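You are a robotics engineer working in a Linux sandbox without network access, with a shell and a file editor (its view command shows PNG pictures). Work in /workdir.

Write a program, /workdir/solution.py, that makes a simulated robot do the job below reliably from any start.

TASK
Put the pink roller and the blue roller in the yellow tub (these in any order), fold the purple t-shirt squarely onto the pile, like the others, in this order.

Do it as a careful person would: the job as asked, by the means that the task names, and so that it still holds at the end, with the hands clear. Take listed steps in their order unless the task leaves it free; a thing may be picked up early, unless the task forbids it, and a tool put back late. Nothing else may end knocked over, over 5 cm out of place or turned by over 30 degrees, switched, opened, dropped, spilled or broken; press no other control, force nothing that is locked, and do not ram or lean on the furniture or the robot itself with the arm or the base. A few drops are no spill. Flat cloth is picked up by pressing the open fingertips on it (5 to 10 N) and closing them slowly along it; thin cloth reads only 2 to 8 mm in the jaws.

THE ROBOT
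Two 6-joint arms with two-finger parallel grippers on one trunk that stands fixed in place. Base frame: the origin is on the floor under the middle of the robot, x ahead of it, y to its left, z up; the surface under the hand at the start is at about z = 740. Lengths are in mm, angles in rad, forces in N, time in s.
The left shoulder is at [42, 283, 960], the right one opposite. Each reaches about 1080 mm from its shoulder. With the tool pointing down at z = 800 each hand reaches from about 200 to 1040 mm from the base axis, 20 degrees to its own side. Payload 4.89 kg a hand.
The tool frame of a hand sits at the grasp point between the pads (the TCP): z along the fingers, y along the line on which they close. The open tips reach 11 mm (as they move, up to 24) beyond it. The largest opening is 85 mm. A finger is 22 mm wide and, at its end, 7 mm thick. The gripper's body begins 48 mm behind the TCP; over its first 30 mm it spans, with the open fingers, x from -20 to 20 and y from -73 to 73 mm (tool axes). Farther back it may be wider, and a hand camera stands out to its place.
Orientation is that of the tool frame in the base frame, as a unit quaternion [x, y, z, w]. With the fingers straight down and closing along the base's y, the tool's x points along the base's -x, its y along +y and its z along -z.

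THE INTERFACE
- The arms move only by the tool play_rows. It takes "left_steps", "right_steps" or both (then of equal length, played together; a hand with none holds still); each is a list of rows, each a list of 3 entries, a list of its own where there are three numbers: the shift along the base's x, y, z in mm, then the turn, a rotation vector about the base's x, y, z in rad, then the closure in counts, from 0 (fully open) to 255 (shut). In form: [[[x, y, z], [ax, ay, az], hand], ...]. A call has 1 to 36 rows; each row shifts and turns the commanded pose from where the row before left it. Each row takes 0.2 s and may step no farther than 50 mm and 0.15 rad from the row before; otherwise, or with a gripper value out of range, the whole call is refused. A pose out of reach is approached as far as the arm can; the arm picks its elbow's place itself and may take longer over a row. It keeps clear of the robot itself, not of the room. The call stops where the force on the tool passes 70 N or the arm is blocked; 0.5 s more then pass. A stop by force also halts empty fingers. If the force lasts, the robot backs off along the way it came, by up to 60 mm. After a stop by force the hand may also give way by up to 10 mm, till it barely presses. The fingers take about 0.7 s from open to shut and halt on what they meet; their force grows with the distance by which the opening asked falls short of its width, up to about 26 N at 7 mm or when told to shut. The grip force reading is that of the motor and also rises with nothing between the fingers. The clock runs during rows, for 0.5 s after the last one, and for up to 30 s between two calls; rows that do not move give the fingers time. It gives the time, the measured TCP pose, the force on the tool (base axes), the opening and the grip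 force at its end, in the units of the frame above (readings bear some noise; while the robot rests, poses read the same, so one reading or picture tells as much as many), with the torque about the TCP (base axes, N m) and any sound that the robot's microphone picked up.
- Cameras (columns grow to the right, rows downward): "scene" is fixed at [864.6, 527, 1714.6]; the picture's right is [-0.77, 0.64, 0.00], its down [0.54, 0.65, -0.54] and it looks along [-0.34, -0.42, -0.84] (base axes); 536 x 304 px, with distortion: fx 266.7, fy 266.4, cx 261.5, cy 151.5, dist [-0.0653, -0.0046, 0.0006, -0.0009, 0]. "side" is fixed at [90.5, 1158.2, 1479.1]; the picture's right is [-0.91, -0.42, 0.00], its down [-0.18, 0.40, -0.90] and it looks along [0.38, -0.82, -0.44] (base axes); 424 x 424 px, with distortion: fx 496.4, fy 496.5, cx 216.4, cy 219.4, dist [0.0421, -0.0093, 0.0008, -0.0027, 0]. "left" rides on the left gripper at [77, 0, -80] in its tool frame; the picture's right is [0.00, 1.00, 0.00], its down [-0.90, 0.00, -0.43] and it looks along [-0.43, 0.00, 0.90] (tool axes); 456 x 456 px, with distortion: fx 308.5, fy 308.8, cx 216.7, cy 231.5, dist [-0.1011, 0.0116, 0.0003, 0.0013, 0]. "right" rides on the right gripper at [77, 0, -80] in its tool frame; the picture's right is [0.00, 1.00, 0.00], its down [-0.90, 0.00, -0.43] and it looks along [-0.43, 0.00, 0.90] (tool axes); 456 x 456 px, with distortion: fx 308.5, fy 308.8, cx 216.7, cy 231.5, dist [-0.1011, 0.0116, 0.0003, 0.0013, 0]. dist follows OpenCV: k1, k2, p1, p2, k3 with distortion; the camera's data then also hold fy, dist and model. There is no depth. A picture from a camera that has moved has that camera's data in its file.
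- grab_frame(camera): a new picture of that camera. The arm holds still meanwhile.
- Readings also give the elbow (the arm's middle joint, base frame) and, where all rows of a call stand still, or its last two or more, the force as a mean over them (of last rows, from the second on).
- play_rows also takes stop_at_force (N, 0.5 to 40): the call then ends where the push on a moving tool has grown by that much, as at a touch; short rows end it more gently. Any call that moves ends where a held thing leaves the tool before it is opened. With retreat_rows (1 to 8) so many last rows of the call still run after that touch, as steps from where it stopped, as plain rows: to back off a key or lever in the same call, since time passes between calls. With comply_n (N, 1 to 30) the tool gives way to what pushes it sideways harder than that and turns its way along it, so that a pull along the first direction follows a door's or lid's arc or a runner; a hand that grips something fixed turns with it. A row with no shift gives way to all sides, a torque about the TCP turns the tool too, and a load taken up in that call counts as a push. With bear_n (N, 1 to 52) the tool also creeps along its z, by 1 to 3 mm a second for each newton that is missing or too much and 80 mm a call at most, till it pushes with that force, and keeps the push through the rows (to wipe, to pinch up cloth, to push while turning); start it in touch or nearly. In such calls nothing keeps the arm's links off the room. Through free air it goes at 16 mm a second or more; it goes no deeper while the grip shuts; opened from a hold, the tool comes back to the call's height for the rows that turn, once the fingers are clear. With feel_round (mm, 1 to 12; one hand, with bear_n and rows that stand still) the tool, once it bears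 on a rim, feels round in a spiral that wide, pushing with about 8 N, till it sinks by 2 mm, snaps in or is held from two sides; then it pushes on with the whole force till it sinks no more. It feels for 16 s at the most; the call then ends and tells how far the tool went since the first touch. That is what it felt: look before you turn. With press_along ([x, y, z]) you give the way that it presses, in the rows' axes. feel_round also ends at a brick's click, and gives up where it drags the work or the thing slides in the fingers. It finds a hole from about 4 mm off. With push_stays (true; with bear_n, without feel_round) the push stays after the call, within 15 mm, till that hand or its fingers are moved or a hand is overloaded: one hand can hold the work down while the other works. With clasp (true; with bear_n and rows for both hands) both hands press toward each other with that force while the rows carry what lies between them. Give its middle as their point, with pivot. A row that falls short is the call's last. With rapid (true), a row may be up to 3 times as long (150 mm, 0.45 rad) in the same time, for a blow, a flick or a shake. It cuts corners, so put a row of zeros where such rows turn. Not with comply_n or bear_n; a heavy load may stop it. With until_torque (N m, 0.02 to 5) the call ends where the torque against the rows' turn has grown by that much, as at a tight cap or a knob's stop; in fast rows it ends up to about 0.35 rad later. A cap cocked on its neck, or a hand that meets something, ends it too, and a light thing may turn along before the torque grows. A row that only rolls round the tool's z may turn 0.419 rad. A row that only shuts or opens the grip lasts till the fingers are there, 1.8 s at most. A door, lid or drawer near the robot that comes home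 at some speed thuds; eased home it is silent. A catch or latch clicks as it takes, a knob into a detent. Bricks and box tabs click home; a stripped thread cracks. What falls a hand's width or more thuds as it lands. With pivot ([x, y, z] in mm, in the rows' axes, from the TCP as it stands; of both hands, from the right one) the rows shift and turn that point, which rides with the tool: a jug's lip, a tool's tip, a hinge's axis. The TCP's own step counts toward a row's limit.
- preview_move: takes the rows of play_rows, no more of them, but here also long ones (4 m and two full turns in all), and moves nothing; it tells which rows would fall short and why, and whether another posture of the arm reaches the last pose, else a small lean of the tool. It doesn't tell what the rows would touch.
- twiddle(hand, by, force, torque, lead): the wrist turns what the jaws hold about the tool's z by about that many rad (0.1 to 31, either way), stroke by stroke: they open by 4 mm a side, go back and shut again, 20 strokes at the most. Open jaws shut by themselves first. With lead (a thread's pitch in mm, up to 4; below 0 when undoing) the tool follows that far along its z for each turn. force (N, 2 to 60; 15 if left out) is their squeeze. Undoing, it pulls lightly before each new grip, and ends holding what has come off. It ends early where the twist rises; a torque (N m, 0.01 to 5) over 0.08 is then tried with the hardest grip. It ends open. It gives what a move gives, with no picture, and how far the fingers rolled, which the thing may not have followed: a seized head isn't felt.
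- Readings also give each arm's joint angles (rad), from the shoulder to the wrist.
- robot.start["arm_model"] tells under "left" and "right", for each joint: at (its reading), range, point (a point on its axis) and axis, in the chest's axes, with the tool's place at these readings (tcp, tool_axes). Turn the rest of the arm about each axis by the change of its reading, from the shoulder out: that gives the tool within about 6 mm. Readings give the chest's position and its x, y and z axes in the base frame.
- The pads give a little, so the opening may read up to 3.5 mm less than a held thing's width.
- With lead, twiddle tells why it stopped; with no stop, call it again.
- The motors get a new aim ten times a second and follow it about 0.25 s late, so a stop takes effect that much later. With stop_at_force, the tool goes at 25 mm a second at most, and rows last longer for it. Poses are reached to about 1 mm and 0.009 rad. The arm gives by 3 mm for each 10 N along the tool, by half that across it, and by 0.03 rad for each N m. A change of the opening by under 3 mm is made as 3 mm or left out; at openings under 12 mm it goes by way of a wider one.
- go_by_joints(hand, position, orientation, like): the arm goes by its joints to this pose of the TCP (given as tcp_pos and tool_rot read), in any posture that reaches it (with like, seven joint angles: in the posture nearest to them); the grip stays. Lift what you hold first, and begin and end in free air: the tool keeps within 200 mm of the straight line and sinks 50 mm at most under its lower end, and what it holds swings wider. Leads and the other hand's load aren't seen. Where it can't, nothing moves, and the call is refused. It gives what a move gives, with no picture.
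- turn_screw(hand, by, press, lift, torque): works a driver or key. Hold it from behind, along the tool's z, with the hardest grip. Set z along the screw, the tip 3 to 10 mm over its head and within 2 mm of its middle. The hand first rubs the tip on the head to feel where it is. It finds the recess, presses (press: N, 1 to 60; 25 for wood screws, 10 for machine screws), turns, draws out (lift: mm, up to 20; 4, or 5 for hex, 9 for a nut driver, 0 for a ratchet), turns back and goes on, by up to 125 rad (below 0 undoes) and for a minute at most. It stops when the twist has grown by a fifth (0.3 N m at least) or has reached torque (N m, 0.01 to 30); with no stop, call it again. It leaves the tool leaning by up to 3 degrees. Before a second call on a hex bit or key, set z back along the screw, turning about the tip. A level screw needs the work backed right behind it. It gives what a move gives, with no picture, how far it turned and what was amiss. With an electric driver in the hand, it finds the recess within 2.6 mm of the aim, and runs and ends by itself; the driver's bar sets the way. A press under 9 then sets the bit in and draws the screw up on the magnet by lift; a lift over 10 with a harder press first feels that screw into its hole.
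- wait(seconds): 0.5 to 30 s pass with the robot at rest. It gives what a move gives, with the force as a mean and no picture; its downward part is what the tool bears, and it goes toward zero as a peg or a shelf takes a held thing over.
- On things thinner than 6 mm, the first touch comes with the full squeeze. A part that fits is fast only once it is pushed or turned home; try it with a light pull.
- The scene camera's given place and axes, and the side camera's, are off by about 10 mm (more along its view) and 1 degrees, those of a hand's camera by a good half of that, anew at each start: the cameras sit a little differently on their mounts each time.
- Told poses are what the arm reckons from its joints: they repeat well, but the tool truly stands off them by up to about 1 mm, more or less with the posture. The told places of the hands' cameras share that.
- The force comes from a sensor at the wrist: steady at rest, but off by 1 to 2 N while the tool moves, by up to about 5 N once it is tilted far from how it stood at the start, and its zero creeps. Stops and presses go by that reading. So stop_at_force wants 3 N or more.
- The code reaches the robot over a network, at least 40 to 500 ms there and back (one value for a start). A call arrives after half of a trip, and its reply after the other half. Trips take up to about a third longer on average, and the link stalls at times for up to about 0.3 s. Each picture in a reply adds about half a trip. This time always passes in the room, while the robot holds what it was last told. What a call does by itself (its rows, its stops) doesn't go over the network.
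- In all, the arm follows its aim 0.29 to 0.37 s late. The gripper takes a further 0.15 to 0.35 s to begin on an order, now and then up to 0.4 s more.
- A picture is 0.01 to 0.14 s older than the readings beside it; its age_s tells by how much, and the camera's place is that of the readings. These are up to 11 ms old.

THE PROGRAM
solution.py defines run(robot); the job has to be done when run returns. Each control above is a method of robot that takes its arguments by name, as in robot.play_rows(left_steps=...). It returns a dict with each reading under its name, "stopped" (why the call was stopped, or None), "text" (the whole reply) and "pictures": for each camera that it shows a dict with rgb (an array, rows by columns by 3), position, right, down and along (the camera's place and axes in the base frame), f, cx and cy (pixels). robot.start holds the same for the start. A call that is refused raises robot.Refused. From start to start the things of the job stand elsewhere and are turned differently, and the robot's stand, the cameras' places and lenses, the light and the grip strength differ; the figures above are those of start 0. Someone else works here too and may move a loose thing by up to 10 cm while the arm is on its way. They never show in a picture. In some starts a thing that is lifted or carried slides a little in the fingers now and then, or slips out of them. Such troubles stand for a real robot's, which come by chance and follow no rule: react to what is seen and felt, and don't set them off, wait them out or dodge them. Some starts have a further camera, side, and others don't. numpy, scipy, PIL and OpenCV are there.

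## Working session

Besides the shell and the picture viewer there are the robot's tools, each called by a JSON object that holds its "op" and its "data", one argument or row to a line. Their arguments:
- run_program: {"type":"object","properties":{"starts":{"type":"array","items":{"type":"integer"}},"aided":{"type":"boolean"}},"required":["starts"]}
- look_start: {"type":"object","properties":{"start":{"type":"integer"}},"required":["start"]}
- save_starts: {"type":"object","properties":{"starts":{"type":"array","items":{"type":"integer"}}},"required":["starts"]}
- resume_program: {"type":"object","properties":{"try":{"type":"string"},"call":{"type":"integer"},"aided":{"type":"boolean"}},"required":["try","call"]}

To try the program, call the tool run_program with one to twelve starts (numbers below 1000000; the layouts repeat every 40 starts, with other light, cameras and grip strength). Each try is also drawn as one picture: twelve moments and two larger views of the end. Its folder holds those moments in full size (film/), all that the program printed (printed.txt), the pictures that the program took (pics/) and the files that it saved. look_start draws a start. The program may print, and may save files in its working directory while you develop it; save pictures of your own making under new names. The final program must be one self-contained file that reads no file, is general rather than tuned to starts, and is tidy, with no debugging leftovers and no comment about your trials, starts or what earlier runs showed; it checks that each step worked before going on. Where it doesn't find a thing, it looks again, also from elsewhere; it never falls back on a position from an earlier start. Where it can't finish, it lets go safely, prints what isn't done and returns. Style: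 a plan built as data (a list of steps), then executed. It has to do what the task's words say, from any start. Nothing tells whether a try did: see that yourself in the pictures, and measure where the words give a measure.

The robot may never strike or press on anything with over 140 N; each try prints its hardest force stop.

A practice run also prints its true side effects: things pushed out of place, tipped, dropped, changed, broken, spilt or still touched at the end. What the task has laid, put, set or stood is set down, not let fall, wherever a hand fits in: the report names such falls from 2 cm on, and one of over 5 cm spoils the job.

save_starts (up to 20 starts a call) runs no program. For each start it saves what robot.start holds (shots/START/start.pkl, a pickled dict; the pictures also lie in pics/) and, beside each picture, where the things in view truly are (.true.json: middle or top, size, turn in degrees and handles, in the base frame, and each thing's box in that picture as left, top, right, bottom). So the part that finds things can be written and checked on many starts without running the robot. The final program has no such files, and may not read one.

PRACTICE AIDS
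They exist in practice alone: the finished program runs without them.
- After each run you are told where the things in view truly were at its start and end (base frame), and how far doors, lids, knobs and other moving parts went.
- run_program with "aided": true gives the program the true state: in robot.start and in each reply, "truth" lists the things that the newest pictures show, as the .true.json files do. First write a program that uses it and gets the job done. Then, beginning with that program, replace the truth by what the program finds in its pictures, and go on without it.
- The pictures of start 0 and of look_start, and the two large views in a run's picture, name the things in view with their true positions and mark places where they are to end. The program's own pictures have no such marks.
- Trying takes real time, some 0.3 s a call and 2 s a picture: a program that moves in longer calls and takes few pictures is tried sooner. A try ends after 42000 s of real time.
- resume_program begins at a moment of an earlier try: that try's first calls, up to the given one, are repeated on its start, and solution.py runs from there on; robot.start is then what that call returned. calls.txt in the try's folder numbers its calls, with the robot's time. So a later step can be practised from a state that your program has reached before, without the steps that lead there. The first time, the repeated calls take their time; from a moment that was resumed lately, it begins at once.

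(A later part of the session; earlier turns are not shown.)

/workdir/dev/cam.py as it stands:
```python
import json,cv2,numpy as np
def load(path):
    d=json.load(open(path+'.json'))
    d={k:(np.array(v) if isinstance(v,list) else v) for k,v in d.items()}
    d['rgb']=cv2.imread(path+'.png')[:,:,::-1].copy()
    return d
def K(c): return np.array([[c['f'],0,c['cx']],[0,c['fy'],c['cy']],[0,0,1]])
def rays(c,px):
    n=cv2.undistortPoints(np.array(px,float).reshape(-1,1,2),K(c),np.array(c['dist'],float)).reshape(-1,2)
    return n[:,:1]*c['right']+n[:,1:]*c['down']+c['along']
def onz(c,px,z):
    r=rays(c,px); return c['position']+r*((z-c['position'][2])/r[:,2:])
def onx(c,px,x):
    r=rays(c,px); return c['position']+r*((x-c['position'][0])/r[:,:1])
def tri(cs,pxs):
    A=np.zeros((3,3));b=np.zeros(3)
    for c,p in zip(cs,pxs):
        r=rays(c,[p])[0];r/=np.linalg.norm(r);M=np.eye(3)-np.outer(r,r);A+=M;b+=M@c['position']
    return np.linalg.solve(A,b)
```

View /workdir/runs/004_start23/pics/000_side.png

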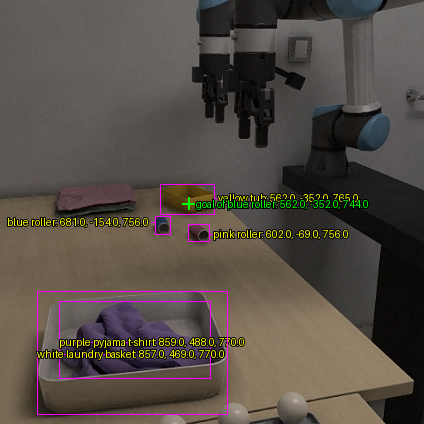

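```bash
cd /workdir; python3 - <<'E'
import sys;sys.path.insert(0,'dev')
from cam import *
import pickle
# rectify scene pictures onto wall-parallel planes to find the shelf's front edge
ims=[]
for s in (3,7,2,29,0,9):
    c=load(f'shots/{s}/pics/000_scene'); print(s,c['position'])
    ims.append(np.clip(c['rgb'][:,:,::-1]*1.4,0,255).astype('uint8'))
cv2.imwrite('v/a.png',np.vstack([np.hstack(ims[:3]),np.hstack(ims[3:])]))
E
```

```text
3 [ 328.7  666.7 1669.1]
7 [ 144.2  740.2 1920.4]
2 [ 707.4  746.6 1563.2]
29 [ 421.9  665.2 1673.6]
0 [ 864.6  527.  1714.6]
9 [ 977.8  450.3 1706.7]
```

View /workdir/v/a.png

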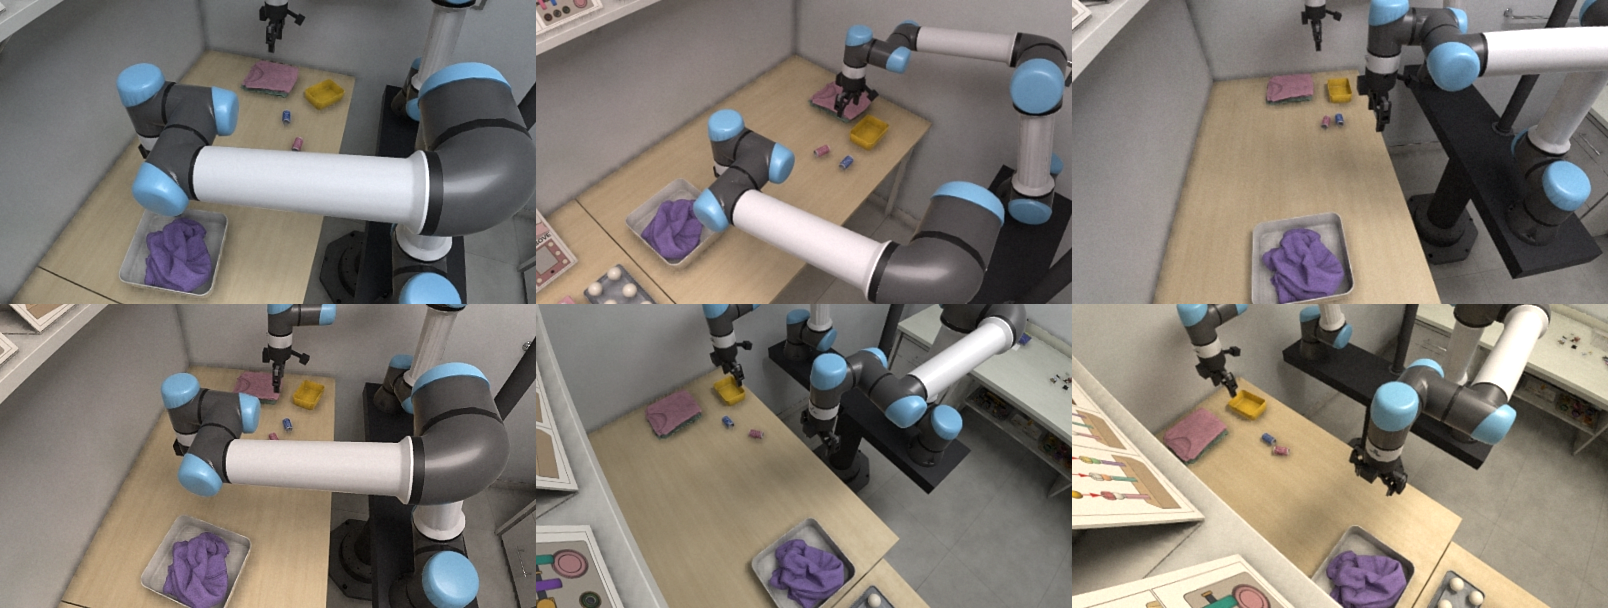

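```bash
cd /workdir; python3 - <<'E'
import sys;sys.path.insert(0,'dev')
from cam import *
A=[];b=[]
for s,px,off in ((0,(60,160),0),(9,(1200-1072,520-304),0),(3,(40,38),100),(29,(50,345-304),100),(7,(640-536,25),-150)):
    c=load(f'shots/{s}/pics/000_scene'); r=rays(c,[px])[0]; p=c['position']+[off,0,0]
    n=np.array([r[2],-r[0]]);n/=np.linalg.norm(n);A.append(n);b.append(n@p[[0,2]])
x=np.linalg.lstsq(np.array(A),np.array(b),rcond=None)[0];print(x,np.array(A)@x-b)
E
```

```text
[ 982.02533007 1377.9172514 ] [ -5.99620043   4.99116144   4.81820898  24.77569054 -27.72996299]
```

```bash
cd /workdir; python3 - <<'E'
import sys;sys.path.insert(0,'dev')
from cam import *
for g in range(2):
    ims=[]
    for s in range(g*20,g*20+20):
        for h in('right','left'):
            c=load(f'shots/{s}/pics/000_{h}'); im=cv2.resize(c['rgb'][:,:,::-1],(228,228),interpolation=cv2.INTER_AREA)
            cv2.putText(im,f'{s}{h[0]}',(5,20),0,0.6,(0,255,255),1); ims.append(im)
    cv2.imwrite(f'v/h{g}.png',np.vstack([np.hstack(ims[i*8:i*8+8]) for i in range(5)]))
E
```

```text
(no output)
```

View /workdir/v/h0.png

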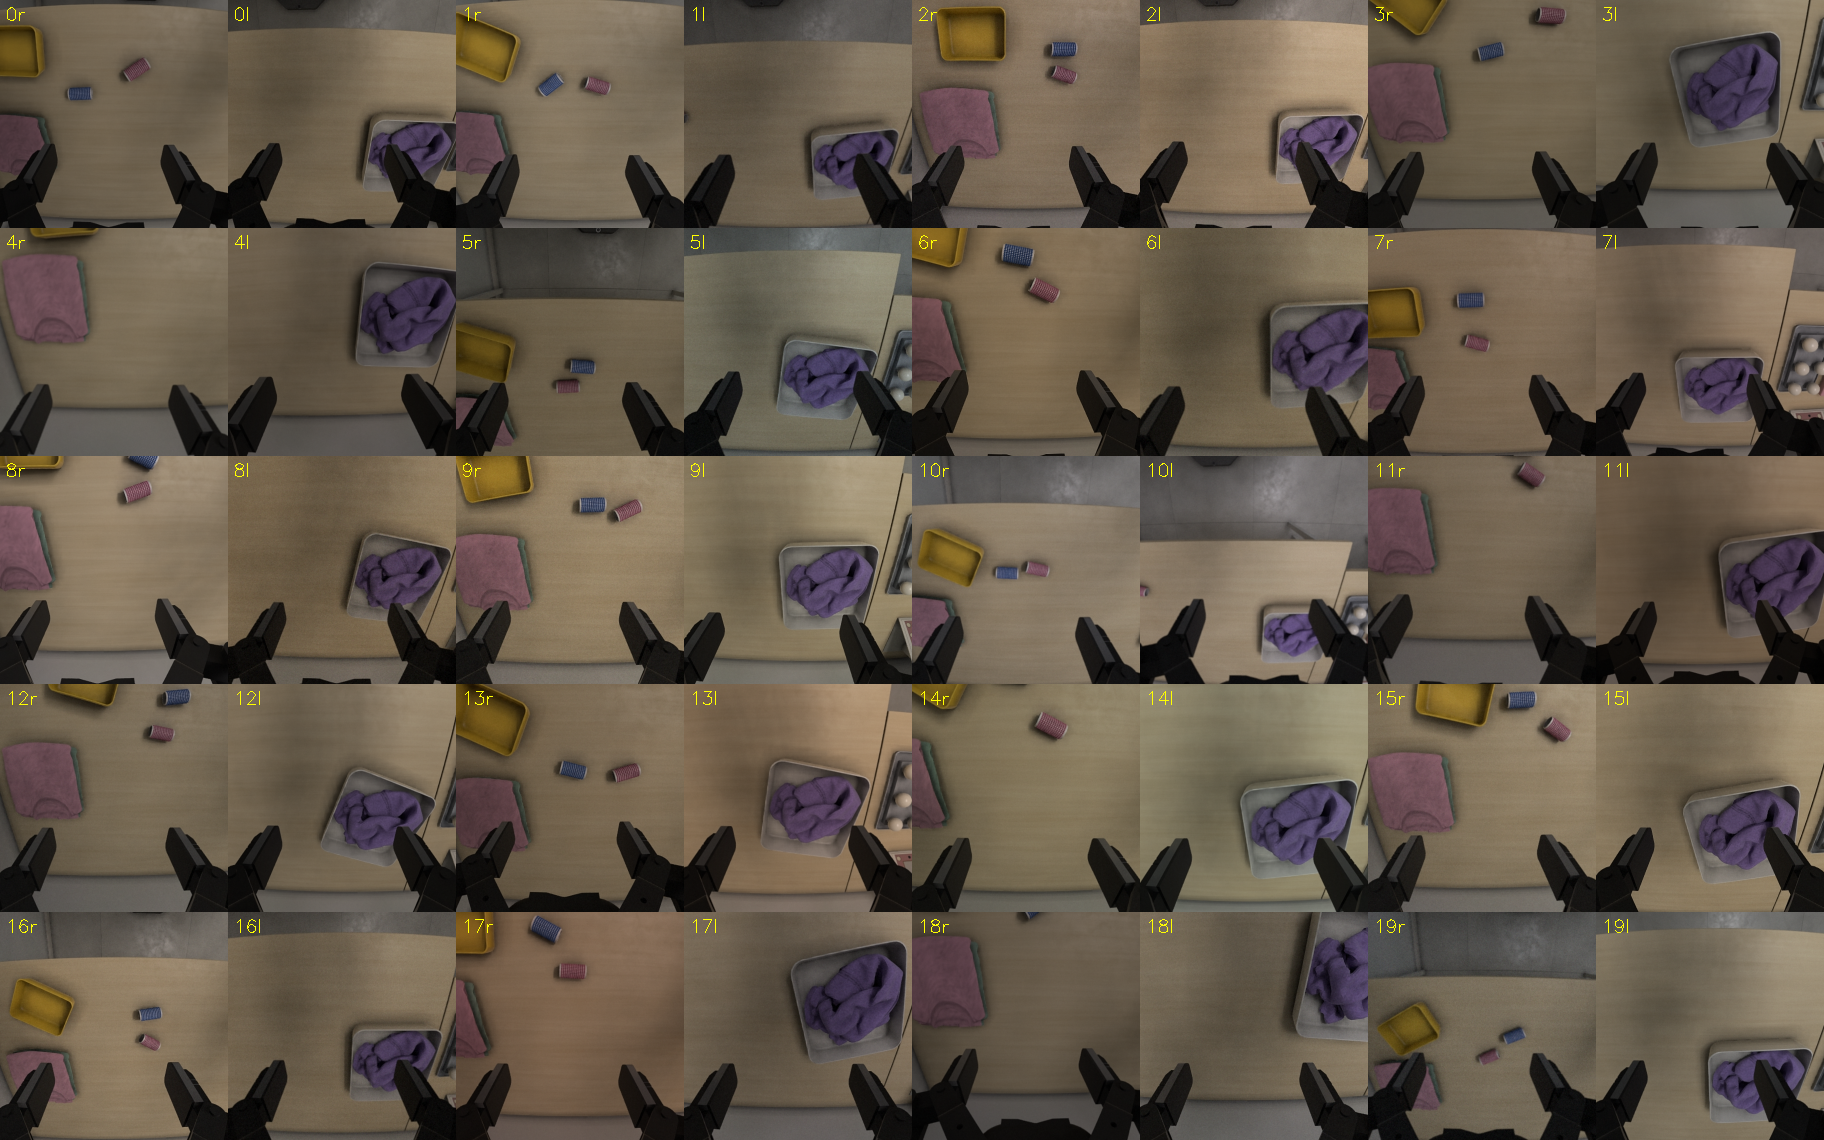

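```bash
cd /workdir; cat >> dev/cam.py <<'E'
def proj(c,P):
    P=np.array(P,float).reshape(-1,3)-c['position']
    q=np.stack([P@c['right'],P@c['down'],P@c['along']],1)
    return cv2.projectPoints(q,np.zeros(3),np.zeros(3),K(c),np.array(c['dist'],float))[0].reshape(-1,2)
E
python3 - <<'E'
import sys;sys.path.insert(0,'dev')
from cam import *
import collections
np.set_printoptions(suppress=True,precision=2)
S=collections.defaultdict(list)
for s in range(40):
    for h in('right','left'):
        c=load(f'shots/{s}/pics/000_{h}'); t=json.load(open(f'shots/{s}/pics/000_{h}.true.json'))
        L=np.log(cv2.GaussianBlur(c['rgb'].astype('f4'),(0,0),1.5)+2)
        uv=np.dstack([L[...,0]-L[...,1],L[...,2]-L[...,1]])
        m=(uv[...,1]<-0.1)&(uv[...,1]>-0.7)&(L[...,1]>3.8)
        w=np.median(uv[m],0); S['table'].append(w)
        if s<12:
            P=np.array(c['position'])-pickle.load(open(f'shots/{s}/start.pkl','rb'))[h+'_tcp_pos'] if 0 else 0
        for th in t['things']:
            if 'centre' not in th or 'box' not in th: continue
            p=proj(c,np.array(th['centre'])+[0,0,10 if 'tub' not in th['name'] else -20])[0].astype(int)
            if 5<p[0]<450 and 5<p[1]<(280 if not 130<p[0]<300 else 420):
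                S[th['name']].append(uv[p[1]-2:p[1]+3,p[0]-2:p[0]+3].mean((0,1))-w)
                if 'roller' in th['name']:
                    b=th['box'];
for k,v in S.items():
    v=np.array(v);print(k,len(v),v.mean(0),v.min(0),v.max(0))
import pickle
for s in range(0,40,4):
    d=pickle.load(open(f'shots/{s}/start.pkl','rb'))
    for h in('left','right'): print(s,h,d['pictures'][h]['position']-d[h+'_tcp_pos'],d['pictures'][h]['along'],d['pictures'][h]['right'],d['pictures'][h]['cx'],d['pictures'][h]['cy'],d['pictures'][h]['dist'])
E
```

```text
table 80 [ 0.12 -0.22] [ 0.04 -0.31] [ 0.22 -0.17]
pink roller 36 [0.26 0.33] [0.22 0.3 ] [0.33 0.36]
blue roller 32 [-0.25  0.51] [-0.29  0.46] [-0.21  0.55]
yellow tub 28 [ 0.12 -0.88] [ 0.11 -0.96] [ 0.13 -0.78]
folded pink t-shirt 10 [0.21 0.31] [0.21 0.31] [0.22 0.32]
folded green t-shirt 13 [0.21 0.31] [0.21 0.31] [0.22 0.32]
purple pyjama t-shirt 22 [0.08 0.62] [0.07 0.59] [0.12 0.69]
white laundry basket 21 [0.08 0.6 ] [0.06 0.58] [0.08 0.62]
white globe bulb 4 [-0.06  0.12] [-0.07  0.12] [-0.05  0.13]
0 left [-76.4   0.3  79.3] [ 0.43 -0.   -0.9 ] [-0.  1. -0.] 216.7 231.5 [-0.1   0.01  0.    0.    0.  ]
0 right [-77.6  -0.8  79.9] [ 0.43  0.   -0.9 ] [-0.  1. -0.] 216.7 231.5 [-0.1   0.01  0.    0.    0.  ]
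4 left [-76.6   0.6  79.4] [ 0.43  0.   -0.9 ] [-0.  1. -0.] 216.7 231.5 [-0.1   0.01  0.    0.    0.  ]
4 right [-77.2  -0.7  80.2] [ 0.43  0.   -0.9 ] [-0.  1. -0.] 216.7 231.5 [-0.1   0.01  0.    0.    0.  ]
8 left [-76.8  -0.5  79.4] [ 0.43 -0.   -0.9 ] [ 0.  1. -0.] 216.7 231.5 [-0.1   0.01  0.    0.    0.  ]
8 right [-77.3   0.4  80. ] [ 0.43 -0.   -0.9 ] [0. 1. 0.] 216.7 231.5 [-0.1   0.01  0.    0.    0.  ]
12 left [-76.5  -0.1  79. ] [ 0.43 -0.   -0.9 ] [-0.  1. -0.] 216.7 231.5 [-0.1   0.01  0.    0.    0.  ]
12 right [-78.1   0.4  79.8] [ 0.43 -0.   -0.9 ] [ 0.  1. -0.] 216.7 231.5 [-0.1   0.01  0.    0.    0.  ]
16 left [-77.5   0.2  79.2] [ 0.43  0.   -0.9 ] [-0.  1. -0.] 216.7 231.5 [-0.1   0.01  0.    0.    0.  ]
16 right [-75.8  -0.1  80.1] [ 0.43 -0.   -0.9 ] [-0.  1. -0.] 216.7 231.5 [-0.1   0.01  0.    0.    0.  ]
20 left [-76.5  -0.7  79.4] [ 0.43  0.   -0.9 ] [-0.  1.  0.] 216.7 231.5 [-0.1   0.01  0.    0.    0.  ]
20 right [-77.7  -0.1  79.7] [ 0.43  0.   -0.9 ] [-0.  1.  0.] 216.7 231.5 [-0.1   0.01  0.    0.    0.  ]
24 left [-77.3  -0.3  79.5] [ 0.43  0.   -0.9 ] [-0.  1.  0.] 216.7 231.5 [-0.1   0.01  0.    0.    0.  ]
24 right [-76.9   0.8  79.9] [ 0.43  0.   -0.9 ] [0. 1. 0.] 216.7 231.5 [-0.1   0.01  0.    0.    0.  ]
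28 left [-76.6  -0.7  79.5] [ 0.43 -0.   -0.9 ] [ 0.  1. -0.] 216.7 231.5 [-0.1   0.01  0.    0.    0.  ]
28 right [-77.6   1.   80.2] [ 0.43 -0.   -0.9 ] [ 0.  1. -0.] 216.7 231.5 [-0.1   0.01  0.    0.    0.  ]
32 left [-77.1  -0.9  79.1] [ 0.43  0.   -0.9 ] [-0.  1.  0.] 216.7 231.5 [-0.1   0.01  0.    0.    0.  ]
32 right [-77.    1.2  80. ] [ 0.43  0.   -0.9 ] [-0.  1.  0.] 216.7 231.5 [-0.1   0.01  0.    0.    0.  ]
36 left [-76.5  -0.8  78.9] [ 0.43 -0.   -0.9 ] [ 0.  1. -0.] 216.7 231.5 [-0.1   0.01  0.    0.    0.  ]
36 right [-77.7   0.9  80.3] [ 0.43  0.   -0.9 ] [0. 1. 0.] 216.7 231.5 [-0.1   0.01  0.    0.    0.  ]
```

```bash
cd /workdir; cat > dev/lib0.py <<'E'
import numpy as np, time, cv2, pickle, json
from scipy.spatial.transform import Rotation as Rot
from scipy import ndimage as ndi
np.set_printoptions(suppress=True,precision=1,linewidth=200)
DOWN=Rot.from_quat([0,1,0,0])
HANDS=('left','right')
SIDE={'left':1,'right':-1}
def P(x,y,z,yaw=0.,tx=0.,ty=0.): return np.array([x,y,z,yaw,tx,ty],float)
def rot_of(p): return Rot.from_rotvec([p[5],-p[4],0])*Rot.from_euler('z',p[3])*DOWN
def pose_of(pos,quat,near=0.):
    R=Rot.from_quat(quat); z=R.apply([0,0,1]); h=np.hypot(z[0],z[1]); a=np.arctan2(h,-z[2])
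    t=z[:2]*a/max(h,1e-9)
    yaw=(Rot.from_rotvec([t[1],-t[0],0]).inv()*R*DOWN.inv()).as_rotvec()[2]
    yaw=near+(yaw-near+np.pi)%(2*np.pi)-np.pi
    return np.array([*pos,yaw,*t])
def counts(mm): return int(np.clip(round(255*(1-mm/85)),0,255))
class Rig:
    def __init__(s,robot):
        s.r=robot; s.last=robot.start
        if 'left_tcp_pos' not in s.last: s.last=robot.wait(seconds=0.5)
        s.grip={h:(255 if s.last[h+'_gripper_force']>10 else counts(s.last[h+'_opening'])) for h in HANDS}
        s.t0=time.time(); s.n=0
    def pose(s,h): return pose_of(s.last[h+'_tcp_pos'],s.last[h+'_tool_rot'])
    def force(s,h): return np.array(s.last[h+'_ft_force'])
    def opening(s,h): return s.last[h+'_opening']
    def play(s,rows,**kw):
        n=len(next(iter(rows.values())))
        for k in range(0,n,36):
            t=time.time()
            s.last=s.r.play_rows(**{h+'_steps':v[k:k+36] for h,v in rows.items()},**kw); s.n+=1
            print(f"#{s.n} t={s.last['t']} rows={min(36,n-k)} real={time.time()-t:.0f}",*[f"{h[0]}:{s.pose(h)[:3]} F{s.force(h)} o={s.opening(h)}" for h in rows],kw or '',s.last['stopped'] or '',flush=True)
            extra=[l for l in s.last['text'].split('\n') if not l.startswith(('t:','left_','right_','chest','left joints','right joints'))]
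            if extra: print('   ',extra)
            if s.last['stopped']: break
        for h,v in rows.items(): s.grip[h]=v[min(k+35,n-1)][2]
        return s.last['stopped']
    def go(s,*legs,step=48,**kw):
        """legs: dicts hand->pose, optional 'grip':{hand:counts}, 'step', 'rows'"""
        hands=[h for h in HANDS if any(h in l or h in l.get('grip',{}) for l in legs)]
        cur={h:s.pose(h) for h in hands}; grip=dict(s.grip); rows={h:[] for h in hands}
        turn=.4 if kw.get('rapid') else .135
        for l in legs:
            grip.update(l.get('grip',{}))
            tg={h:np.array(l.get(h,cur[h]),float) for h in hands}
            n=l.get('rows',1)
            for h in hands:
                d=tg[h]-cur[h]
                n=max(n,int(np.ceil(np.linalg.norm(d[:3])/l.get('step',step)-1e-6)),int(np.ceil(np.linalg.norm(d[3:])/turn)))
            for h in hands:
                d=(tg[h]-cur[h])/n
                for i in range(n):
                    a,b=cur[h]+d*i,cur[h]+d*(i+1)
                    rows[h].append([d[:3].tolist(),(rot_of(b)*rot_of(a).inv()).as_rotvec().tolist(),int(grip[h])])
            cur=tg
        return s.play(rows,**kw)
    def look(s,cam):
        r=s.r.grab_frame(camera=cam); s.n+=1
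        if 'truth' in r: s.seen=r['truth']
        return r['pictures'][cam]
def thing(truth,word):
    return next((t for t in truth if word in t['name'] and 'centre' in t),None)
E
cat > dev/e1.py <<'E'
def run(robot):
    g=Rig(robot)
    Z=[0,0,0]
    for h,y in(('left',150),('right',0)):
        g.go({'left':P(600,350,950),'right':P(600,-300,950)})
        for op in (85,60,40,20,0):
            g.go({h:P(620,y,775),'grip':{h:counts(op)},'rows':5})
            print(op,counts(op))
            g.go({h:P(620,y,740)},step=3,stop_at_force=4)
            g.play({h:[[Z,Z,g.grip[h]]]*3})
    g.go({'left':P(620,250,800),'right':P(680,-50,800),'grip':{'left':100,'right':100},'rows':5})
    g.go({'left':P(620,250,764),'right':P(680,-50,764)})
    try:
        g.play({h:[[Z,Z,100]]*4 for h in HANDS},bear_n=8)
        g.play({h:[[Z,Z,c] for c in range(120,256,15)]+[[Z,Z,255]]*2 for h in HANDS},bear_n=8)
    except Exception as e: print('ERR',e)
    g.play({h:[[Z,Z,255]]*3 for h in HANDS})
    g.play({h:[[Z,Z,255]]*3 for h in HANDS})
    g.go({'left':P(620,250,800),'right':P(680,-50,800),'grip':{'left':100,'right':100},'rows':5})
    g.go({'left':P(620,250,764),'right':P(680,-50,764)})
    h='left'
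    g.play({h:[[Z,Z,100]]*4},bear_n=8)
    g.play({h:[[Z,Z,c] for c in range(120,256,15)]+[[Z,Z,255]]*2},bear_n=8)
    g.play({h:[[Z,Z,255]]*3})
    g.play({h:[[[0,0,-2],Z,255]]+[[Z,Z,255]]*2})
    g.play({h:[[Z,Z,255]]*3})
    g.play({h:[[Z,Z,255]]*3})
    g.go({'left':P(620,250,900),'right':P(620,-50,900)})
    for d in (200,160,120,90):
        for ya in (0,1.57):
            for R in ([[[0,(300-d)/2*-1,0],[0,0,-ya],255]],[[[0,(300-d)/2,0],[0,0,ya],255]]),:
                print(d,ya,robot.preview_move(left_steps=R[0],right_steps=R[1])['text'])
    for p in (P(1000,-50,750),P(1000,-50,750,0,.5),P(1050,-400,790,0,.6),P(500,0,1450),P(500,0,1450,0,.8),P(250,-100,750),P(250,-400,750)):
        c=g.pose('right')
        r=robot.preview_move(right_steps=[[(p-c)[:3].tolist(),(rot_of(p)*rot_of(c).inv()).as_rotvec().tolist(),255]])
        print(p,r)
E
cat dev/lib0.py dev/e1.py > solution.py
```

```text
(no output)
```

{"op": "run_program", "data": {
  "starts": [0]
}}

```text
start 0: the program ran to its end; ended at 84 s after 62 calls; force stops 0; side effects: none; picture: runs/005_start0/film.png
truly, at the start (base frame, mm): pink roller middle [541.0, -128.0, 756.0], turned 36.0 degrees; roller tub top [494.0, -425.0, 744.0], turned -94.0 degrees; blue roller middle [603.0, -268.0, 756.0], turned -167.0 degrees; purple pyjama t-shirt middle [746.0, 463.0, 770.0], its own corners (two of the hem, then the upper outer ends) [[837.0, 398.0, 746.0], [680.0, 378.0, 746.0], [723.0, 406.0, 759.0], [823.0, 492.0, 745.0]], the middle of its top edge [671.0, 484.0, 745.0], 22% lying open; yellow tub middle [494.0, -425.0, 765.0], turned -94.0 degrees; white laundry basket middle [746.0, 444.0, 770.0], turned -2.0 degrees
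truly, at the end (base frame, mm): pink roller middle [541.0, -128.0, 756.0], turned 36.0 degrees; blue roller middle [603.0, -268.0, 756.0], turned -167.0 degrees; purple pyjama t-shirt middle [746.0, 463.0, 770.0], its own corners (two of the hem, then the upper outer ends) [[837.0, 398.0, 746.0], [680.0, 378.0, 746.0], [723.0, 406.0, 759.0], [823.0, 492.0, 745.0]], the middle of its top edge [671.0, 484.0, 745.0], 22% lying open; white laundry basket middle [746.0, 444.0, 770.0], turned -2.0 degrees; yellow tub middle [494.0, -425.0, 765.0], turned -94.0 degrees; white globe bulb middle [638.0, 664.0, 777.0], turned 90.0 degrees; white globe bulb middle [718.0, 664.0, 777.0], turned 90.0 degrees
 250.7 763.4] F[-3.   1.  12.2] o=0.0  
#45 t=79.8 rows=3 real=1 l:[619.8 250.7 763.4] F[-3.1  0.9 12.7] o=0.0  
#46 t=81.1 rows=3 real=1 l:[619.8 250.7 763.4] F[-3.   0.9 12.6] o=0.0  
#47 t=82.7 rows=4 real=1 l:[619.4 249.4 895.1] F[ 0.2  0.1 -0.8] o=0.0 r:[620.4 -50.4 899.7] F[-0.6  0.  -0.7] o=52.1  
200 0 every row is in reach
200 1.57 every row is in reach
160 0 every row is in reach
160 1.57 every row is in reach
120 0 every row is in reach
120 1.57 every row is in reach
90 0 every row is in reach
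90 1.57 every row is in reach
[1000.  -50.  750.    0.    0.    0.] {'stopped': None, 'text': 'right hand would fall short: row 1 (row 1: joint 3 at its end (1 is at the shoulder); short by 100.0 mm and 0.0 rad; no clear posture reaches the last pose from here)', 'right hand would fall short': 'row 1 (row 1: joint 3 at its end (1 is at the shoulder); short by 100.0 mm and 0.0 rad; no clear posture reaches the last pose from here)', 'pictures': {}}
[1000.   -50.   750.     0.     0.5    0. ] {'stopped': None, 'text': 'every row is in reach', 'every row is in reach': '', 'pictures': {}}
[1050.  -400.   790.     0.     0.6    0. ] {'stopped': None, 'text': 'every row is in reach', 'every row is in reach': '', 'pictures': {}}
[ 500.    0. 1450.    0.    0.    0.] {'stopped': None, 'text': 'right hand would fall short: row 1 (row 1: joint 3 at its end (1 is at the shoulder); short by 89.0 mm and 0.0 rad; no clear posture reaches the last pose from here; it does with the tool turned by [0.367, -0.367, 0.0] rad about the base axes)', 'right hand would fall short': 'row 1 (row 1: joint 3 at its end (1 is at the shoulder); short by 89.0 mm and 0.0 rad; no clear posture reaches the last pose from here; it does with the tool turned by [0.367, -0.367, 0.0] rad about the base axes)', 'pictures': {}}
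[ 500.     0.  1450.     0.     0.8    0. ] {'stopped': None, 'text': 'every row is in reach', 'every row is in reach': '', 'pictures': {}}
[ 250. -100.  750.    0.    0.    0.] {'stopped': None, 'text': 'every row is in reach', 'every row is in reach': '', 'pictures': {}}
[ 250. -400.  750.    0.    0.    0.] {'stopped': None, 'text': "right hand would fall short: row 1 (row 1: the arm would meet the robot's body; short by 97.0 mm and 0.0 rad; another posture of the arm reaches the last pose)", 'right hand would fall short': "row 1 (row 1: the arm would meet the robot's body; short by 97.0 mm and 0.0 rad; another posture of the arm reaches the last pose)", 'pictures': {}}
```

```bash
cd /workdir; cat $(ls -d runs/* | tail -1)/printed.txt | cut -c1-700
```

```text
#1 t=1.5 rows=4 real=1 l:[599.9 349.7 950. ] F[ 0.   0.7 -0.8] o=85.1 r:[ 599.5 -300.3  950.2] F[-0.4  0.4 -0.2] o=85.1  
#2 t=3.5 rows=6 real=1 l:[620.3 149.9 774.9] F[ 0.3  0.7 -0.5] o=85.1  
85 0
#3 t=6.2 rows=12 real=2 l:[620.5 150.1 750.5] F[0.  0.2 1.3] o=85.1 {'stop_at_force': 4} stopped in row 11 (left hand): the force on the tool changed by as much as was asked; the commanded pose now lies on the row's line, as far along as the tool got
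    ["stopped in row 11 (left hand): the force on the tool changed by as much as was asked; the commanded pose now lies on the row's line, as far along as the tool got"]
#4 t=7.5 rows=3 real=1 l:[620.4 150.  750.5] F[0.  0.2 0.9] o=85.1  
#5 t=9.3 rows=5 real=1 l:[620.1 149.8 774.4] F[-0.4 -0.2 -1.3] o=60.5  
60 75
#6 t=11.5 rows=12 real=1 l:[620.7 149.7 758.2] F[ 0.4 -0.1  0.4] o=60.5 {'stop_at_force': 4} stopped in row 8 (left hand): the force on the tool changed by as much as was asked; the commanded pose now lies on the row's line, as far along as the tool got
    ["stopped in row 8 (left hand): the force on the tool changed by as much as was asked; the commanded pose now lies on the row's line, as far along as the tool got"]
#7 t=12.8 rows=3 real=1 l:[620.7 149.7 758.2] F[ 0.1  0.  -0.1] o=60.5  
#8 t=14.5 rows=5 real=1 l:[619.8 150.4 775.1] F[ 0.5 -0.1 -1.7] o=40.3  
40 135
#9 t=16.5 rows=12 real=1 l:[619.6 150.1 761.7] F[0.4 0.2 0.3] o=40.3 {'stop_at_force': 4} stopped in row 7 (left hand): the force on the tool changed by as much as was asked; the commanded pose now lies on the row's line, as far along as the tool got
    ["stopped in row 7 (left hand): the force on the tool changed by as much as was asked; the commanded pose now lies on the row's line, as far along as the tool got"]
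#10 t=17.8 rows=3 real=1 l:[619.5 150.1 761.7] F[ 0.1 -0.1  0.4] o=40.3  
#11 t=19.6 rows=5 real=1 l:[620.2 150.7 775.1] F[ 0.  -0.2 -1.3] o=20.4  
20 195
#12 t=21.4 rows=12 real=1 l:[620.3 150.4 763.6] F[-0.5  0.7 -0.2] o=20.4 {'stop_at_force': 4} stopped in row 6 (left hand): the force on the tool changed by as much as was asked; the commanded pose now lies on the row's line, as far along as the tool got
    ["stopped in row 6 (left hand): the force on the tool changed by as much as was asked; the commanded pose now lies on the row's line, as far along as the tool got"]
#13 t=22.7 rows=3 real=1 l:[620.3 150.4 763.6] F[-0.7  0.6 -0.5] o=20.4  
#14 t=24.4 rows=5 real=1 l:[619.6 149.6 774.8] F[-0.2 -0.2 -1. ] o=0.0  
0 255
#15 t=26.3 rows=12 real=1 l:[619.2 149.6 763.5] F[ 0.3 -0.2 -0.3] o=0.0 {'stop_at_force': 4} stopped in row 6 (left hand): the force on the tool changed by as much as was asked; the commanded pose now lies on the row's line, as far along as the tool got
    ["stopped in row 6 (left hand): the force on the tool changed by as much as was asked; the commanded pose now lies on the row's line, as far along as the tool got"]
#16 t=27.6 rows=3 real=1 l:[619.2 149.6 763.5] F[ 0.  -0.1 -0.7] o=0.0  
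#17 t=29.5 rows=6 real=1 l:[599.8 350.7 950.2] F[ 0.5  0.1 -0.6] o=0.0 r:[ 599.6 -300.   950.1] F[ 0.1 -0.6  0.3] o=85.1  
#18 t=31.9 rows=8 real=1 r:[619.7   0.2 774.8] F[-0.1 -0.5 -0.5] o=85.1  
85 0
#19 t=34.6 rows=12 real=2 r:[619.7   0.3 750.5] F[-0.1  0.4  0.6] o=85.1 {'stop_at_force': 4} stopped in row 11 (right hand): the force on the tool changed by as much as was asked; the commanded pose now lies on the row's line, as far along as the tool got
    ["stopped in row 11 (right hand): the force on the tool changed by as much as was asked; the commanded pose now lies on the row's line, as far along as the tool got"]
#20 t=35.9 rows=3 real=1 r:[619.7   0.3 750.6] F[0.  0.7 0.2] o=85.1  
#21 t=37.7 rows=5 real=1 r:[620.3  -0.4 774.7] F[-0.6 -0.4 -0.8] o=60.5  
60 75
#22 t=39.8 rows=12 real=1 r:[620.5  -0.1 758.4] F[-0.3  0.4  0.7] o=60.5 {'stop_at_force': 4} stopped in row 8 (right hand): the force on the tool changed by as much as was asked; the commanded pose now lies on the row's line, as far along as the tool got
    ["stopped in row 8 (right hand): the force on the tool changed by as much as was asked; the commanded pose now lies on the row's line, as far along as the tool got"]
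#23 t=41.1 rows=3 real=1 r:[620.4  -0.1 758.5] F[-0.3  0.4  0.1] o=60.5  
#24 t=42.9 rows=5 real=1 r:[619.8  -0.3 774.8] F[-0.5  1.1  0.2] o=40.3  
40 135
#25 t=44.8 rows=12 real=1 r:[619.9  -0.2 762.3] F[-0.3 -0.2  0.9] o=40.3 {'stop_at_force': 4} stopped in row 7 (right hand): the force on the tool changed by as much as was asked; the commanded pose now lies on the row's line, as far along as the tool got
    ["stopped in row 7 (right hand): the force on the tool changed by as much as was asked; the commanded pose now lies on the row's line, as far along as the tool got"]
#26 t=46.1 rows=3 real=1 r:[619.9  -0.2 762.3] F[0.  0.  0.7] o=40.3  
#27 t=47.9 rows=5 real=1 r:[619.7  -0.5 774.9] F[ 0.2  0.  -0.8] o=20.4  
20 195
#28 t=49.7 rows=12 real=1 r:[619.6  -0.3 763.8] F[-0.5  0.4  1. ] o=20.4 {'stop_at_force': 4} stopped in row 6 (right hand): the force on the tool changed by as much as was asked; the commanded pose now lies on the row's line, as far along as the tool got
    ["stopped in row 6 (right hand): the force on the tool changed by as much as was asked; the commanded pose now lies on the row's line, as far along as the tool got"]
#29 t=51.0 rows=3 real=1 r:[619.6  -0.3 763.8] F[-0.2  0.7  0.8] o=20.4  
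#30 t=52.8 rows=5 real=1 r:[619.9   0.2 775. ] F[-0.3  0.2  0. ] o=0.0  
0 255
#31 t=54.6 rows=12 real=1 r:[620.    0.2 763.9] F[-0.5  0.4  0.9] o=0.0 {'stop_at_force': 4} stopped in row 6 (right hand): the force on the tool changed by as much as was asked; the commanded pose now lies on the row's line, as far along as the tool got
    ["stopped in row 6 (right hand): the force on the tool changed by as much as was asked; the commanded pose now lies on the row's line, as far along as the tool got"]
#32 t=55.9 rows=3 real=1 r:[620.    0.2 763.9] F[-0.2  0.4  0. ] o=0.0  
#33 t=57.6 rows=5 real=1 l:[619.8 249.7 799.8] F[-0.1  0.4 -0.5] o=52.1 r:[680.4 -50.5 799.4] F[ 0.2  0.1 -0.2] o=52.1  
#34 t=58.6 rows=1 real=1 l:[620.1 250.  764.5] F[ 0.9  0.  -0.8] o=52.1 r:[680.  -49.5 764. ] F[ 0.4  0.2 -0.2] o=52.1  
#35 t=60.9 rows=4 real=2 l:[620.3 250.1 759.8] F[-0.2 -0.4  7.2] o=53.5 r:[679.9 -49.5 760.3] F[-1.8 -0.5  8.4] o=52.4 {'bear_n': 8} 
#36 t=62.2 rows=12 real=1 l:[620.5 250.1 762.1] F[ 0.4  0.4 -0.7] o=40.0 r:[680.5 -49.1 762.8] F[-0.3  0.8  3. ] o=37.2 {'bear_n': 8} stopped in row 2 (left hand): the held thing left the tool; the commanded pose is now the measured one
    ['stopped in row 2 (left hand): the held thing left the tool; the commanded pose is now the measured one']
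#37 t=64.2 rows=3 real=1 l:[621.  249.3 763.3] F[ 0.4 -0.6  3.4] o=0.0 r:[680.4 -48.9 763.7] F[-0.8  0.7  5.3] o=0.0  
#38 t=65.5 rows=3 real=1 l:[621.  249.3 763.3] F[ 0.5 -0.4  3.6] o=0.0 r:[680.4 -48.9 763.7] F[-0.9  0.9  5.3] o=0.0  
#39 t=67.2 rows=5 real=1 l:[620.3 250.4 798.6] F[ 0.   0.2 -1.5] o=51.5 r:[679.8 -50.1 798. ] F[ 0.1  0.3 -0.1] o=52.1  
#40 t=68.2 rows=1 real=1 l:[619.8 250.2 764.1] F[ 0.   0.6 -0.4] o=51.5 r:[680.1 -50.1 764.4] F[-0.8 -0.1 -0.2] o=52.1  
#41 t=69.7 rows=4 real=1 l:[619.8 249.8 759.9] F[-3.   0.4 10.4] o=52.4 {'bear_n': 8} 
#42 t=75.8 rows=12 real=4 l:[619.8 250.7 763.4] F[-1.7  0.9  7.7] o=0.0 {'bear_n': 8} 
#43 t=77.1 rows=3 real=1 l:[619.8 250.7 763.4] F[-1.5  0.6  7.7] o=0.0  
#44 t=78.5 rows=3 real=1 l:[619.8 250.7 763.4] F[-3.   1.  12.2] o=0.0  
#45 t=79.8 rows=3 real=1 l:[619.8 250.7 763.4] F[-3.1  0.9 12.7] o=0.0  
#46 t=81.1 rows=3 real=1 l:[619.8 250.7 763.4] F[-3.   0.9 12.6] o=0.0  
#47 t=82.7 rows=4 real=1 l:[619.4 249.4 895.1] F[ 0.2  0.1 -0.8] o=0.0 r:[620.4 -50.4 899.7] F[-0.6  0.  -0.7] o=52.1  
200 0 every row is in reach
200 1.57 every row is in reach
160 0 every row is in reach
160 1.57 every row is in reach
120 0 every row is in reach
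120 1.57 every row is in reach
90 0 every row is in reach
90 1.57 every row is in reach
[1000.  -50.  750.    0.    0.    0.] {'stopped': None, 'text': 'right hand would fall short: row 1 (row 1: joint 3 at its end (1 is at the shoulder); short by 100.0 mm and 0.0 rad; no clear posture reaches the last pose from here)', 'right hand would fall short': 'row 1 (row 1: joint 3 at its end (1 is at the shoulder); short by 100.0 mm and 0.0 rad; no clear posture reaches the last pose from here)', 'pictures': {}}
[1000.   -50.   750.     0.     0.5    0. ] {'stopped': None, 'text': 'every row is in reach', 'every row is in reach': '', 'pictures': {}}
[1050.  -400.   790.     0.     0.6    0. ] {'stopped': None, 'text': 'every row is in reach', 'every row is in reach': '', 'pictures': {}}
[ 500.    0. 1450.    0.    0.    0.] {'stopped': None, 'text': 'right hand would fall short: row 1 (row 1: joint 3 at its end (1 is at the shoulder); short by 89.0 mm and 0.0 rad; no clear posture reaches the last pose from here; it does with the tool turned by [0.367, -0.367, 0.0] rad about the base axes)', 'right hand would fall short': 'row 1 (row 1: joint 3 at its end (1 is at the shoulder); short by 89.0 mm and 0.0 rad; no clear posture reaches the last pose from here; it does with the tool turned by [0.367, -0.367, 0.0] rad about the base axes)', 'pictures': {}}
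[ 500.     0.  1450.     0.     0.8    0. ] {'stopped': None, 'text': 'every row is in reach', 'every row is in reach': '', 'pictures': {}}
[ 250. -100.  750.    0.    0.    0.] {'stopped': None, 'text': 'every row is in reach', 'every row is in reach': '', 'pictures': {}}
[ 250. -400.  750.    0.    0.    0.] {'stopped': None, 'text': "right hand would fall short: row 1 (row 1: the arm would meet the robot's body; short by 97.0 mm and 0.0 rad; another posture of the arm reaches the last pose)", 'right hand would fall short': "row 1 (row 1: the arm would meet the robot's body; short by 97.0 mm and 0.0 rad; another posture of the arm reaches the last pose)", 'pictures': {}}
```

```bash
cd /workdir; python3 - <<'E'
s=open('dev/lib0.py').read()
s=s.replace("""        s.t0=time.time(); s.n=0
""","""        s.t0=time.time(); s.n=0; s.aim={h:s.pose(h) for h in HANDS}; s.seen=s.last.get('truth'); s.white={}
""")
s=s.replace("""        for h,v in rows.items(): s.grip[h]=v[min(k+35,n-1)][2]
""","""        for h,v in rows.items(): s.grip[h]=v[min(k+35,n-1)][2]
        if 'truth' in s.last: s.seen=s.last['truth']
""")
s=s.replace("cur={h:s.pose(h) for h in hands}","cur={h:s.aim[h] for h in hands}")
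s=s.replace("""        return s.play(rows,**kw)
""","""        why=s.play(rows,**kw)
        for h in hands: s.aim[h]=s.pose(h) if why else cur[h]
        return why
""")
s=s.replace("""        return r['pictures'][cam]""","""        print(f'#{s.n} picture {cam}')
        return r['pictures'][cam]""")
s+='''
TZ=740.
def tip(op): return float(np.interp(op,[0,20,40,60,85],[23.8,23.8,22.1,18.5,10.7]))
def Kof(c): return np.array([[c['f'],0,c['cx']],[0,c['fy'],c['cy']],[0,0,1]])
def rays(c,px):
    n=cv2.undistortPoints(np.array(px,float).reshape(-1,1,2),Kof(c),np.array(c['dist'],float)).reshape(-1,2)
    return n[:,:1]*c['right']+n[:,1:]*c['down']+c['along']
def onz(c,px,z):
    r=rays(c,px); return c['position']+r*((z-c['position'][2])/r[:,2:])
def chroma(c):
    L=np.log(cv2.GaussianBlur(c['rgb'].astype('f4'),(0,0),1.0)+2)
    uv=np.dstack([L[...,0]-L[...,1],L[...,2]-L[...,1]])
    m=(uv[...,1]<-0.1)&(uv[...,1]>-0.5)&(L[...,1]>3.8)
    return uv-(np.median(uv[m],0) if m.sum()>500 else [.12,-.22]),L[...,1]
def purple(c):
    uv,L=chroma(c); m=(uv[...,1]>.42)&(uv[...,0]>-.08)&(uv[...,0]<.2)&(L>2.6)
    lab,n=ndi.label(ndi.binary_opening(m,iterations=1))
    return lab==1+np.argmax(np.bincount(lab.ravel())[1:])
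def reach_need(h,p):
    R=rot_of(p); z=R.apply([0,0,1]); w=p[:3]-242*z-[60,420*SIDE[h],960]
    r=np.hypot(w[0],w[1]); pan=np.arctan2(w[1],w[0])+SIDE[h]*np.arcsin(min(1,133.3/r))
    n=np.array([-np.sin(pan),np.cos(pan),0]); a=np.cross(z,n); a/=np.linalg.norm(a)
    w1=w-100*a; w1-=n*(w1@n)
    return np.linalg.norm(w1)
def lean(h,p,lim=795):
    p=np.array(p,float); d=p[:2]-[60,420*SIDE[h]]; d/=np.linalg.norm(d); t0=p[4:].copy()
    for t in np.arange(0,1.3,.05):
        p[4:]=t0+d*t
        if reach_need(h,p)<lim: break
    return p
def wrap(a,lo=-np.pi/2,per=np.pi): return lo+(a-lo)%per
def shirt(g):
    t=thing(g.seen or [],'purple')
    if t: print('   TRUTH',t['own_corners'],'neck',t['neck'],'open',t['lies_open'])
    return t
def view(h,x,y,z,t=-.44):
    p=P(x,y,z,0,t); p[:3]-=rot_of(p).apply([77,0,-80]); return p
def pinch(g,pts,op=40,press=2.5,layer=4):
    up={h:P(*p[:2],TZ+tip(op)+45,*p[3:]) for h,p in pts.items()}
    hi={h:P(*p[:2],max(g.aim[h][2]-100,TZ+120),*p[3:]) for h,p in pts.items()}
    dn={h:P(*p[:2],TZ+tip(op)+layer-press,*p[3:]) for h,p in pts.items()}
    g.go({**hi,'grip':{h:counts(op) for h in pts}},up,{**dn,'step':16})
    g.go(*[{'grip':{h:c for h in pts},**{h:dn[h]+[0,0,.3*(i+1),0,0,0] for h in pts}} for i,c in enumerate(np.linspace(counts(op),255,7)[1:])],{'rows':2})
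'''
open('dev/lib0.py','w').write(s)
E
cat > dev/e2.py <<'E'
def rollers(g):
    g.go({'right':view('right',560,-380,1280),'left':view('left',600,250,1280)})
    g.look('right'); T=g.seen; g.look('left'); T=T+g.seen
    tub=thing(T,'yellow tub'); pile=np.array(thing(T,'pink t-shirt')['centre'])
    a=np.radians(tub['yaw']); u=np.array([np.cos(a),np.sin(a)])
    for k,name in((-1,'pink roller'),(1,'blue roller')):
        r=thing(T,name); yaw=wrap(np.radians(r['yaw']-90)); x,y,_=r['centre']
        g.go({'right':P(x,y,860,yaw),'grip':{'right':counts(55)}},{'right':P(x,y,767,yaw),'step':30})
        g.go({'grip':{'right':255}})
        q=np.array(tub['centre'][:2])+k*27*u; yw=wrap(a-np.pi/2)
        g.go({'right':P(x,y,860,yaw)},{'right':P(*q,860,yw)},{'right':P(*q,773,yw),'step':25})
        g.go({'grip':{'right':counts(43)}},{'right':P(*q,880,yw)})
    return pile,np.array(thing(T,'purple')['centre'])
def tail(g,h,other):
    c=g.look(h); m=purple(c); px=np.argwhere(m)[:,::-1]; Q=onz(c,px,TZ+8)[:,:2]
    d=np.linalg.norm(Q-g.aim[other][:2],axis=1)
    ok=(Q[:,1]-g.aim[other][1])*SIDE[h]>0
    e=Q[np.argmax(d*ok)]; near=Q[np.linalg.norm(Q-e,axis=1)<60]; u=near.mean(0)-e; u/=np.linalg.norm(u)
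    print('tail',e,u); shirt(g)
    return e,u
def run(robot):
    g=Rig(robot)
    pile,sh=rollers(g)
    xe=pile[0]-378; yc=pile[1]+440; xc=min(xe+300,760)
    print('site',xe,yc)
    g.go({'left':lean('left',P(*sh[:2],900)),'right':view('right',xc,yc-200,1150)},{'left':lean('left',P(*sh[:2],785)),'step':30})
    g.go({'grip':{'left':255}})
    g.go({'left':lean('left',P(*sh[:2],1000))},{'left':lean('left',P(xc,sh[1],1150))},{'left':lean('left',P(xc,yc+40,1130))},{'left':P(xc,yc+60,1050),'step':30},{'left':P(xc,yc+200,880),'step':35},{'left':P(xc,yc+260,880),'right':view('right',xc,yc-60,1100)})
    e,u=tail(g,'right','left'); q=e+22*u
    pinch(g,{'right':P(*q,0,wrap(np.arctan2(u[1],u[0]),-.8))})
    g.go({'right':g.aim['right']+[0,0,60,0,0,0],'grip':{'left':0}},{'left':view('left',xc,yc+400,1150)},{'right':lean('right',P(xc-60,yc+80,1430))})
    g.look('side'); shirt(g)
    g.go({'right':lean('right',P(xc,yc+60,1330))},{'right':P(xc,yc-200,1000),'step':40},{'right':P(xc,yc-260,1000),'left':view('left',xc,yc+150,1100)})
    e,u=tail(g,'left','right'); q=e+22*u
    pinch(g,{'left':P(*q,0,wrap(np.arctan2(u[1],u[0]),-2.35))})
    x1=min(xe+430,900)
    g.go({'left':g.aim['left']+[0,0,80,0,0,0]},{'left':lean('left',P(x1,yc+310,1200,g.aim['left'][3])),'right':lean('right',P(x1,yc-210,1200,g.aim['right'][3]))})
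    g.look('side'); g.look('scene'); shirt(g)
    g.go({h:g.aim[h]+[0,SIDE[h]*80,0,0,0,0] for h in HANDS},stop_at_force=3)
    g.look('side'); g.look('scene'); shirt(g)
    g.go({h:P(xe+40,g.aim[h][1],790,g.aim[h][3]) for h in HANDS},step=35)
    g.go({'grip':{h:counts(50) for h in HANDS}},{h:g.aim[h]+[0,0,100,0,0,0] for h in HANDS},{h:view(h,xe+280,yc+50+SIDE[h]*170,1280) for h in HANDS})
    g.look('left'); g.look('right'); shirt(g)
    print('real',time.time()-g.t0)
E
cat dev/lib0.py dev/e2.py > solution.py
```

```text
(no output)
```

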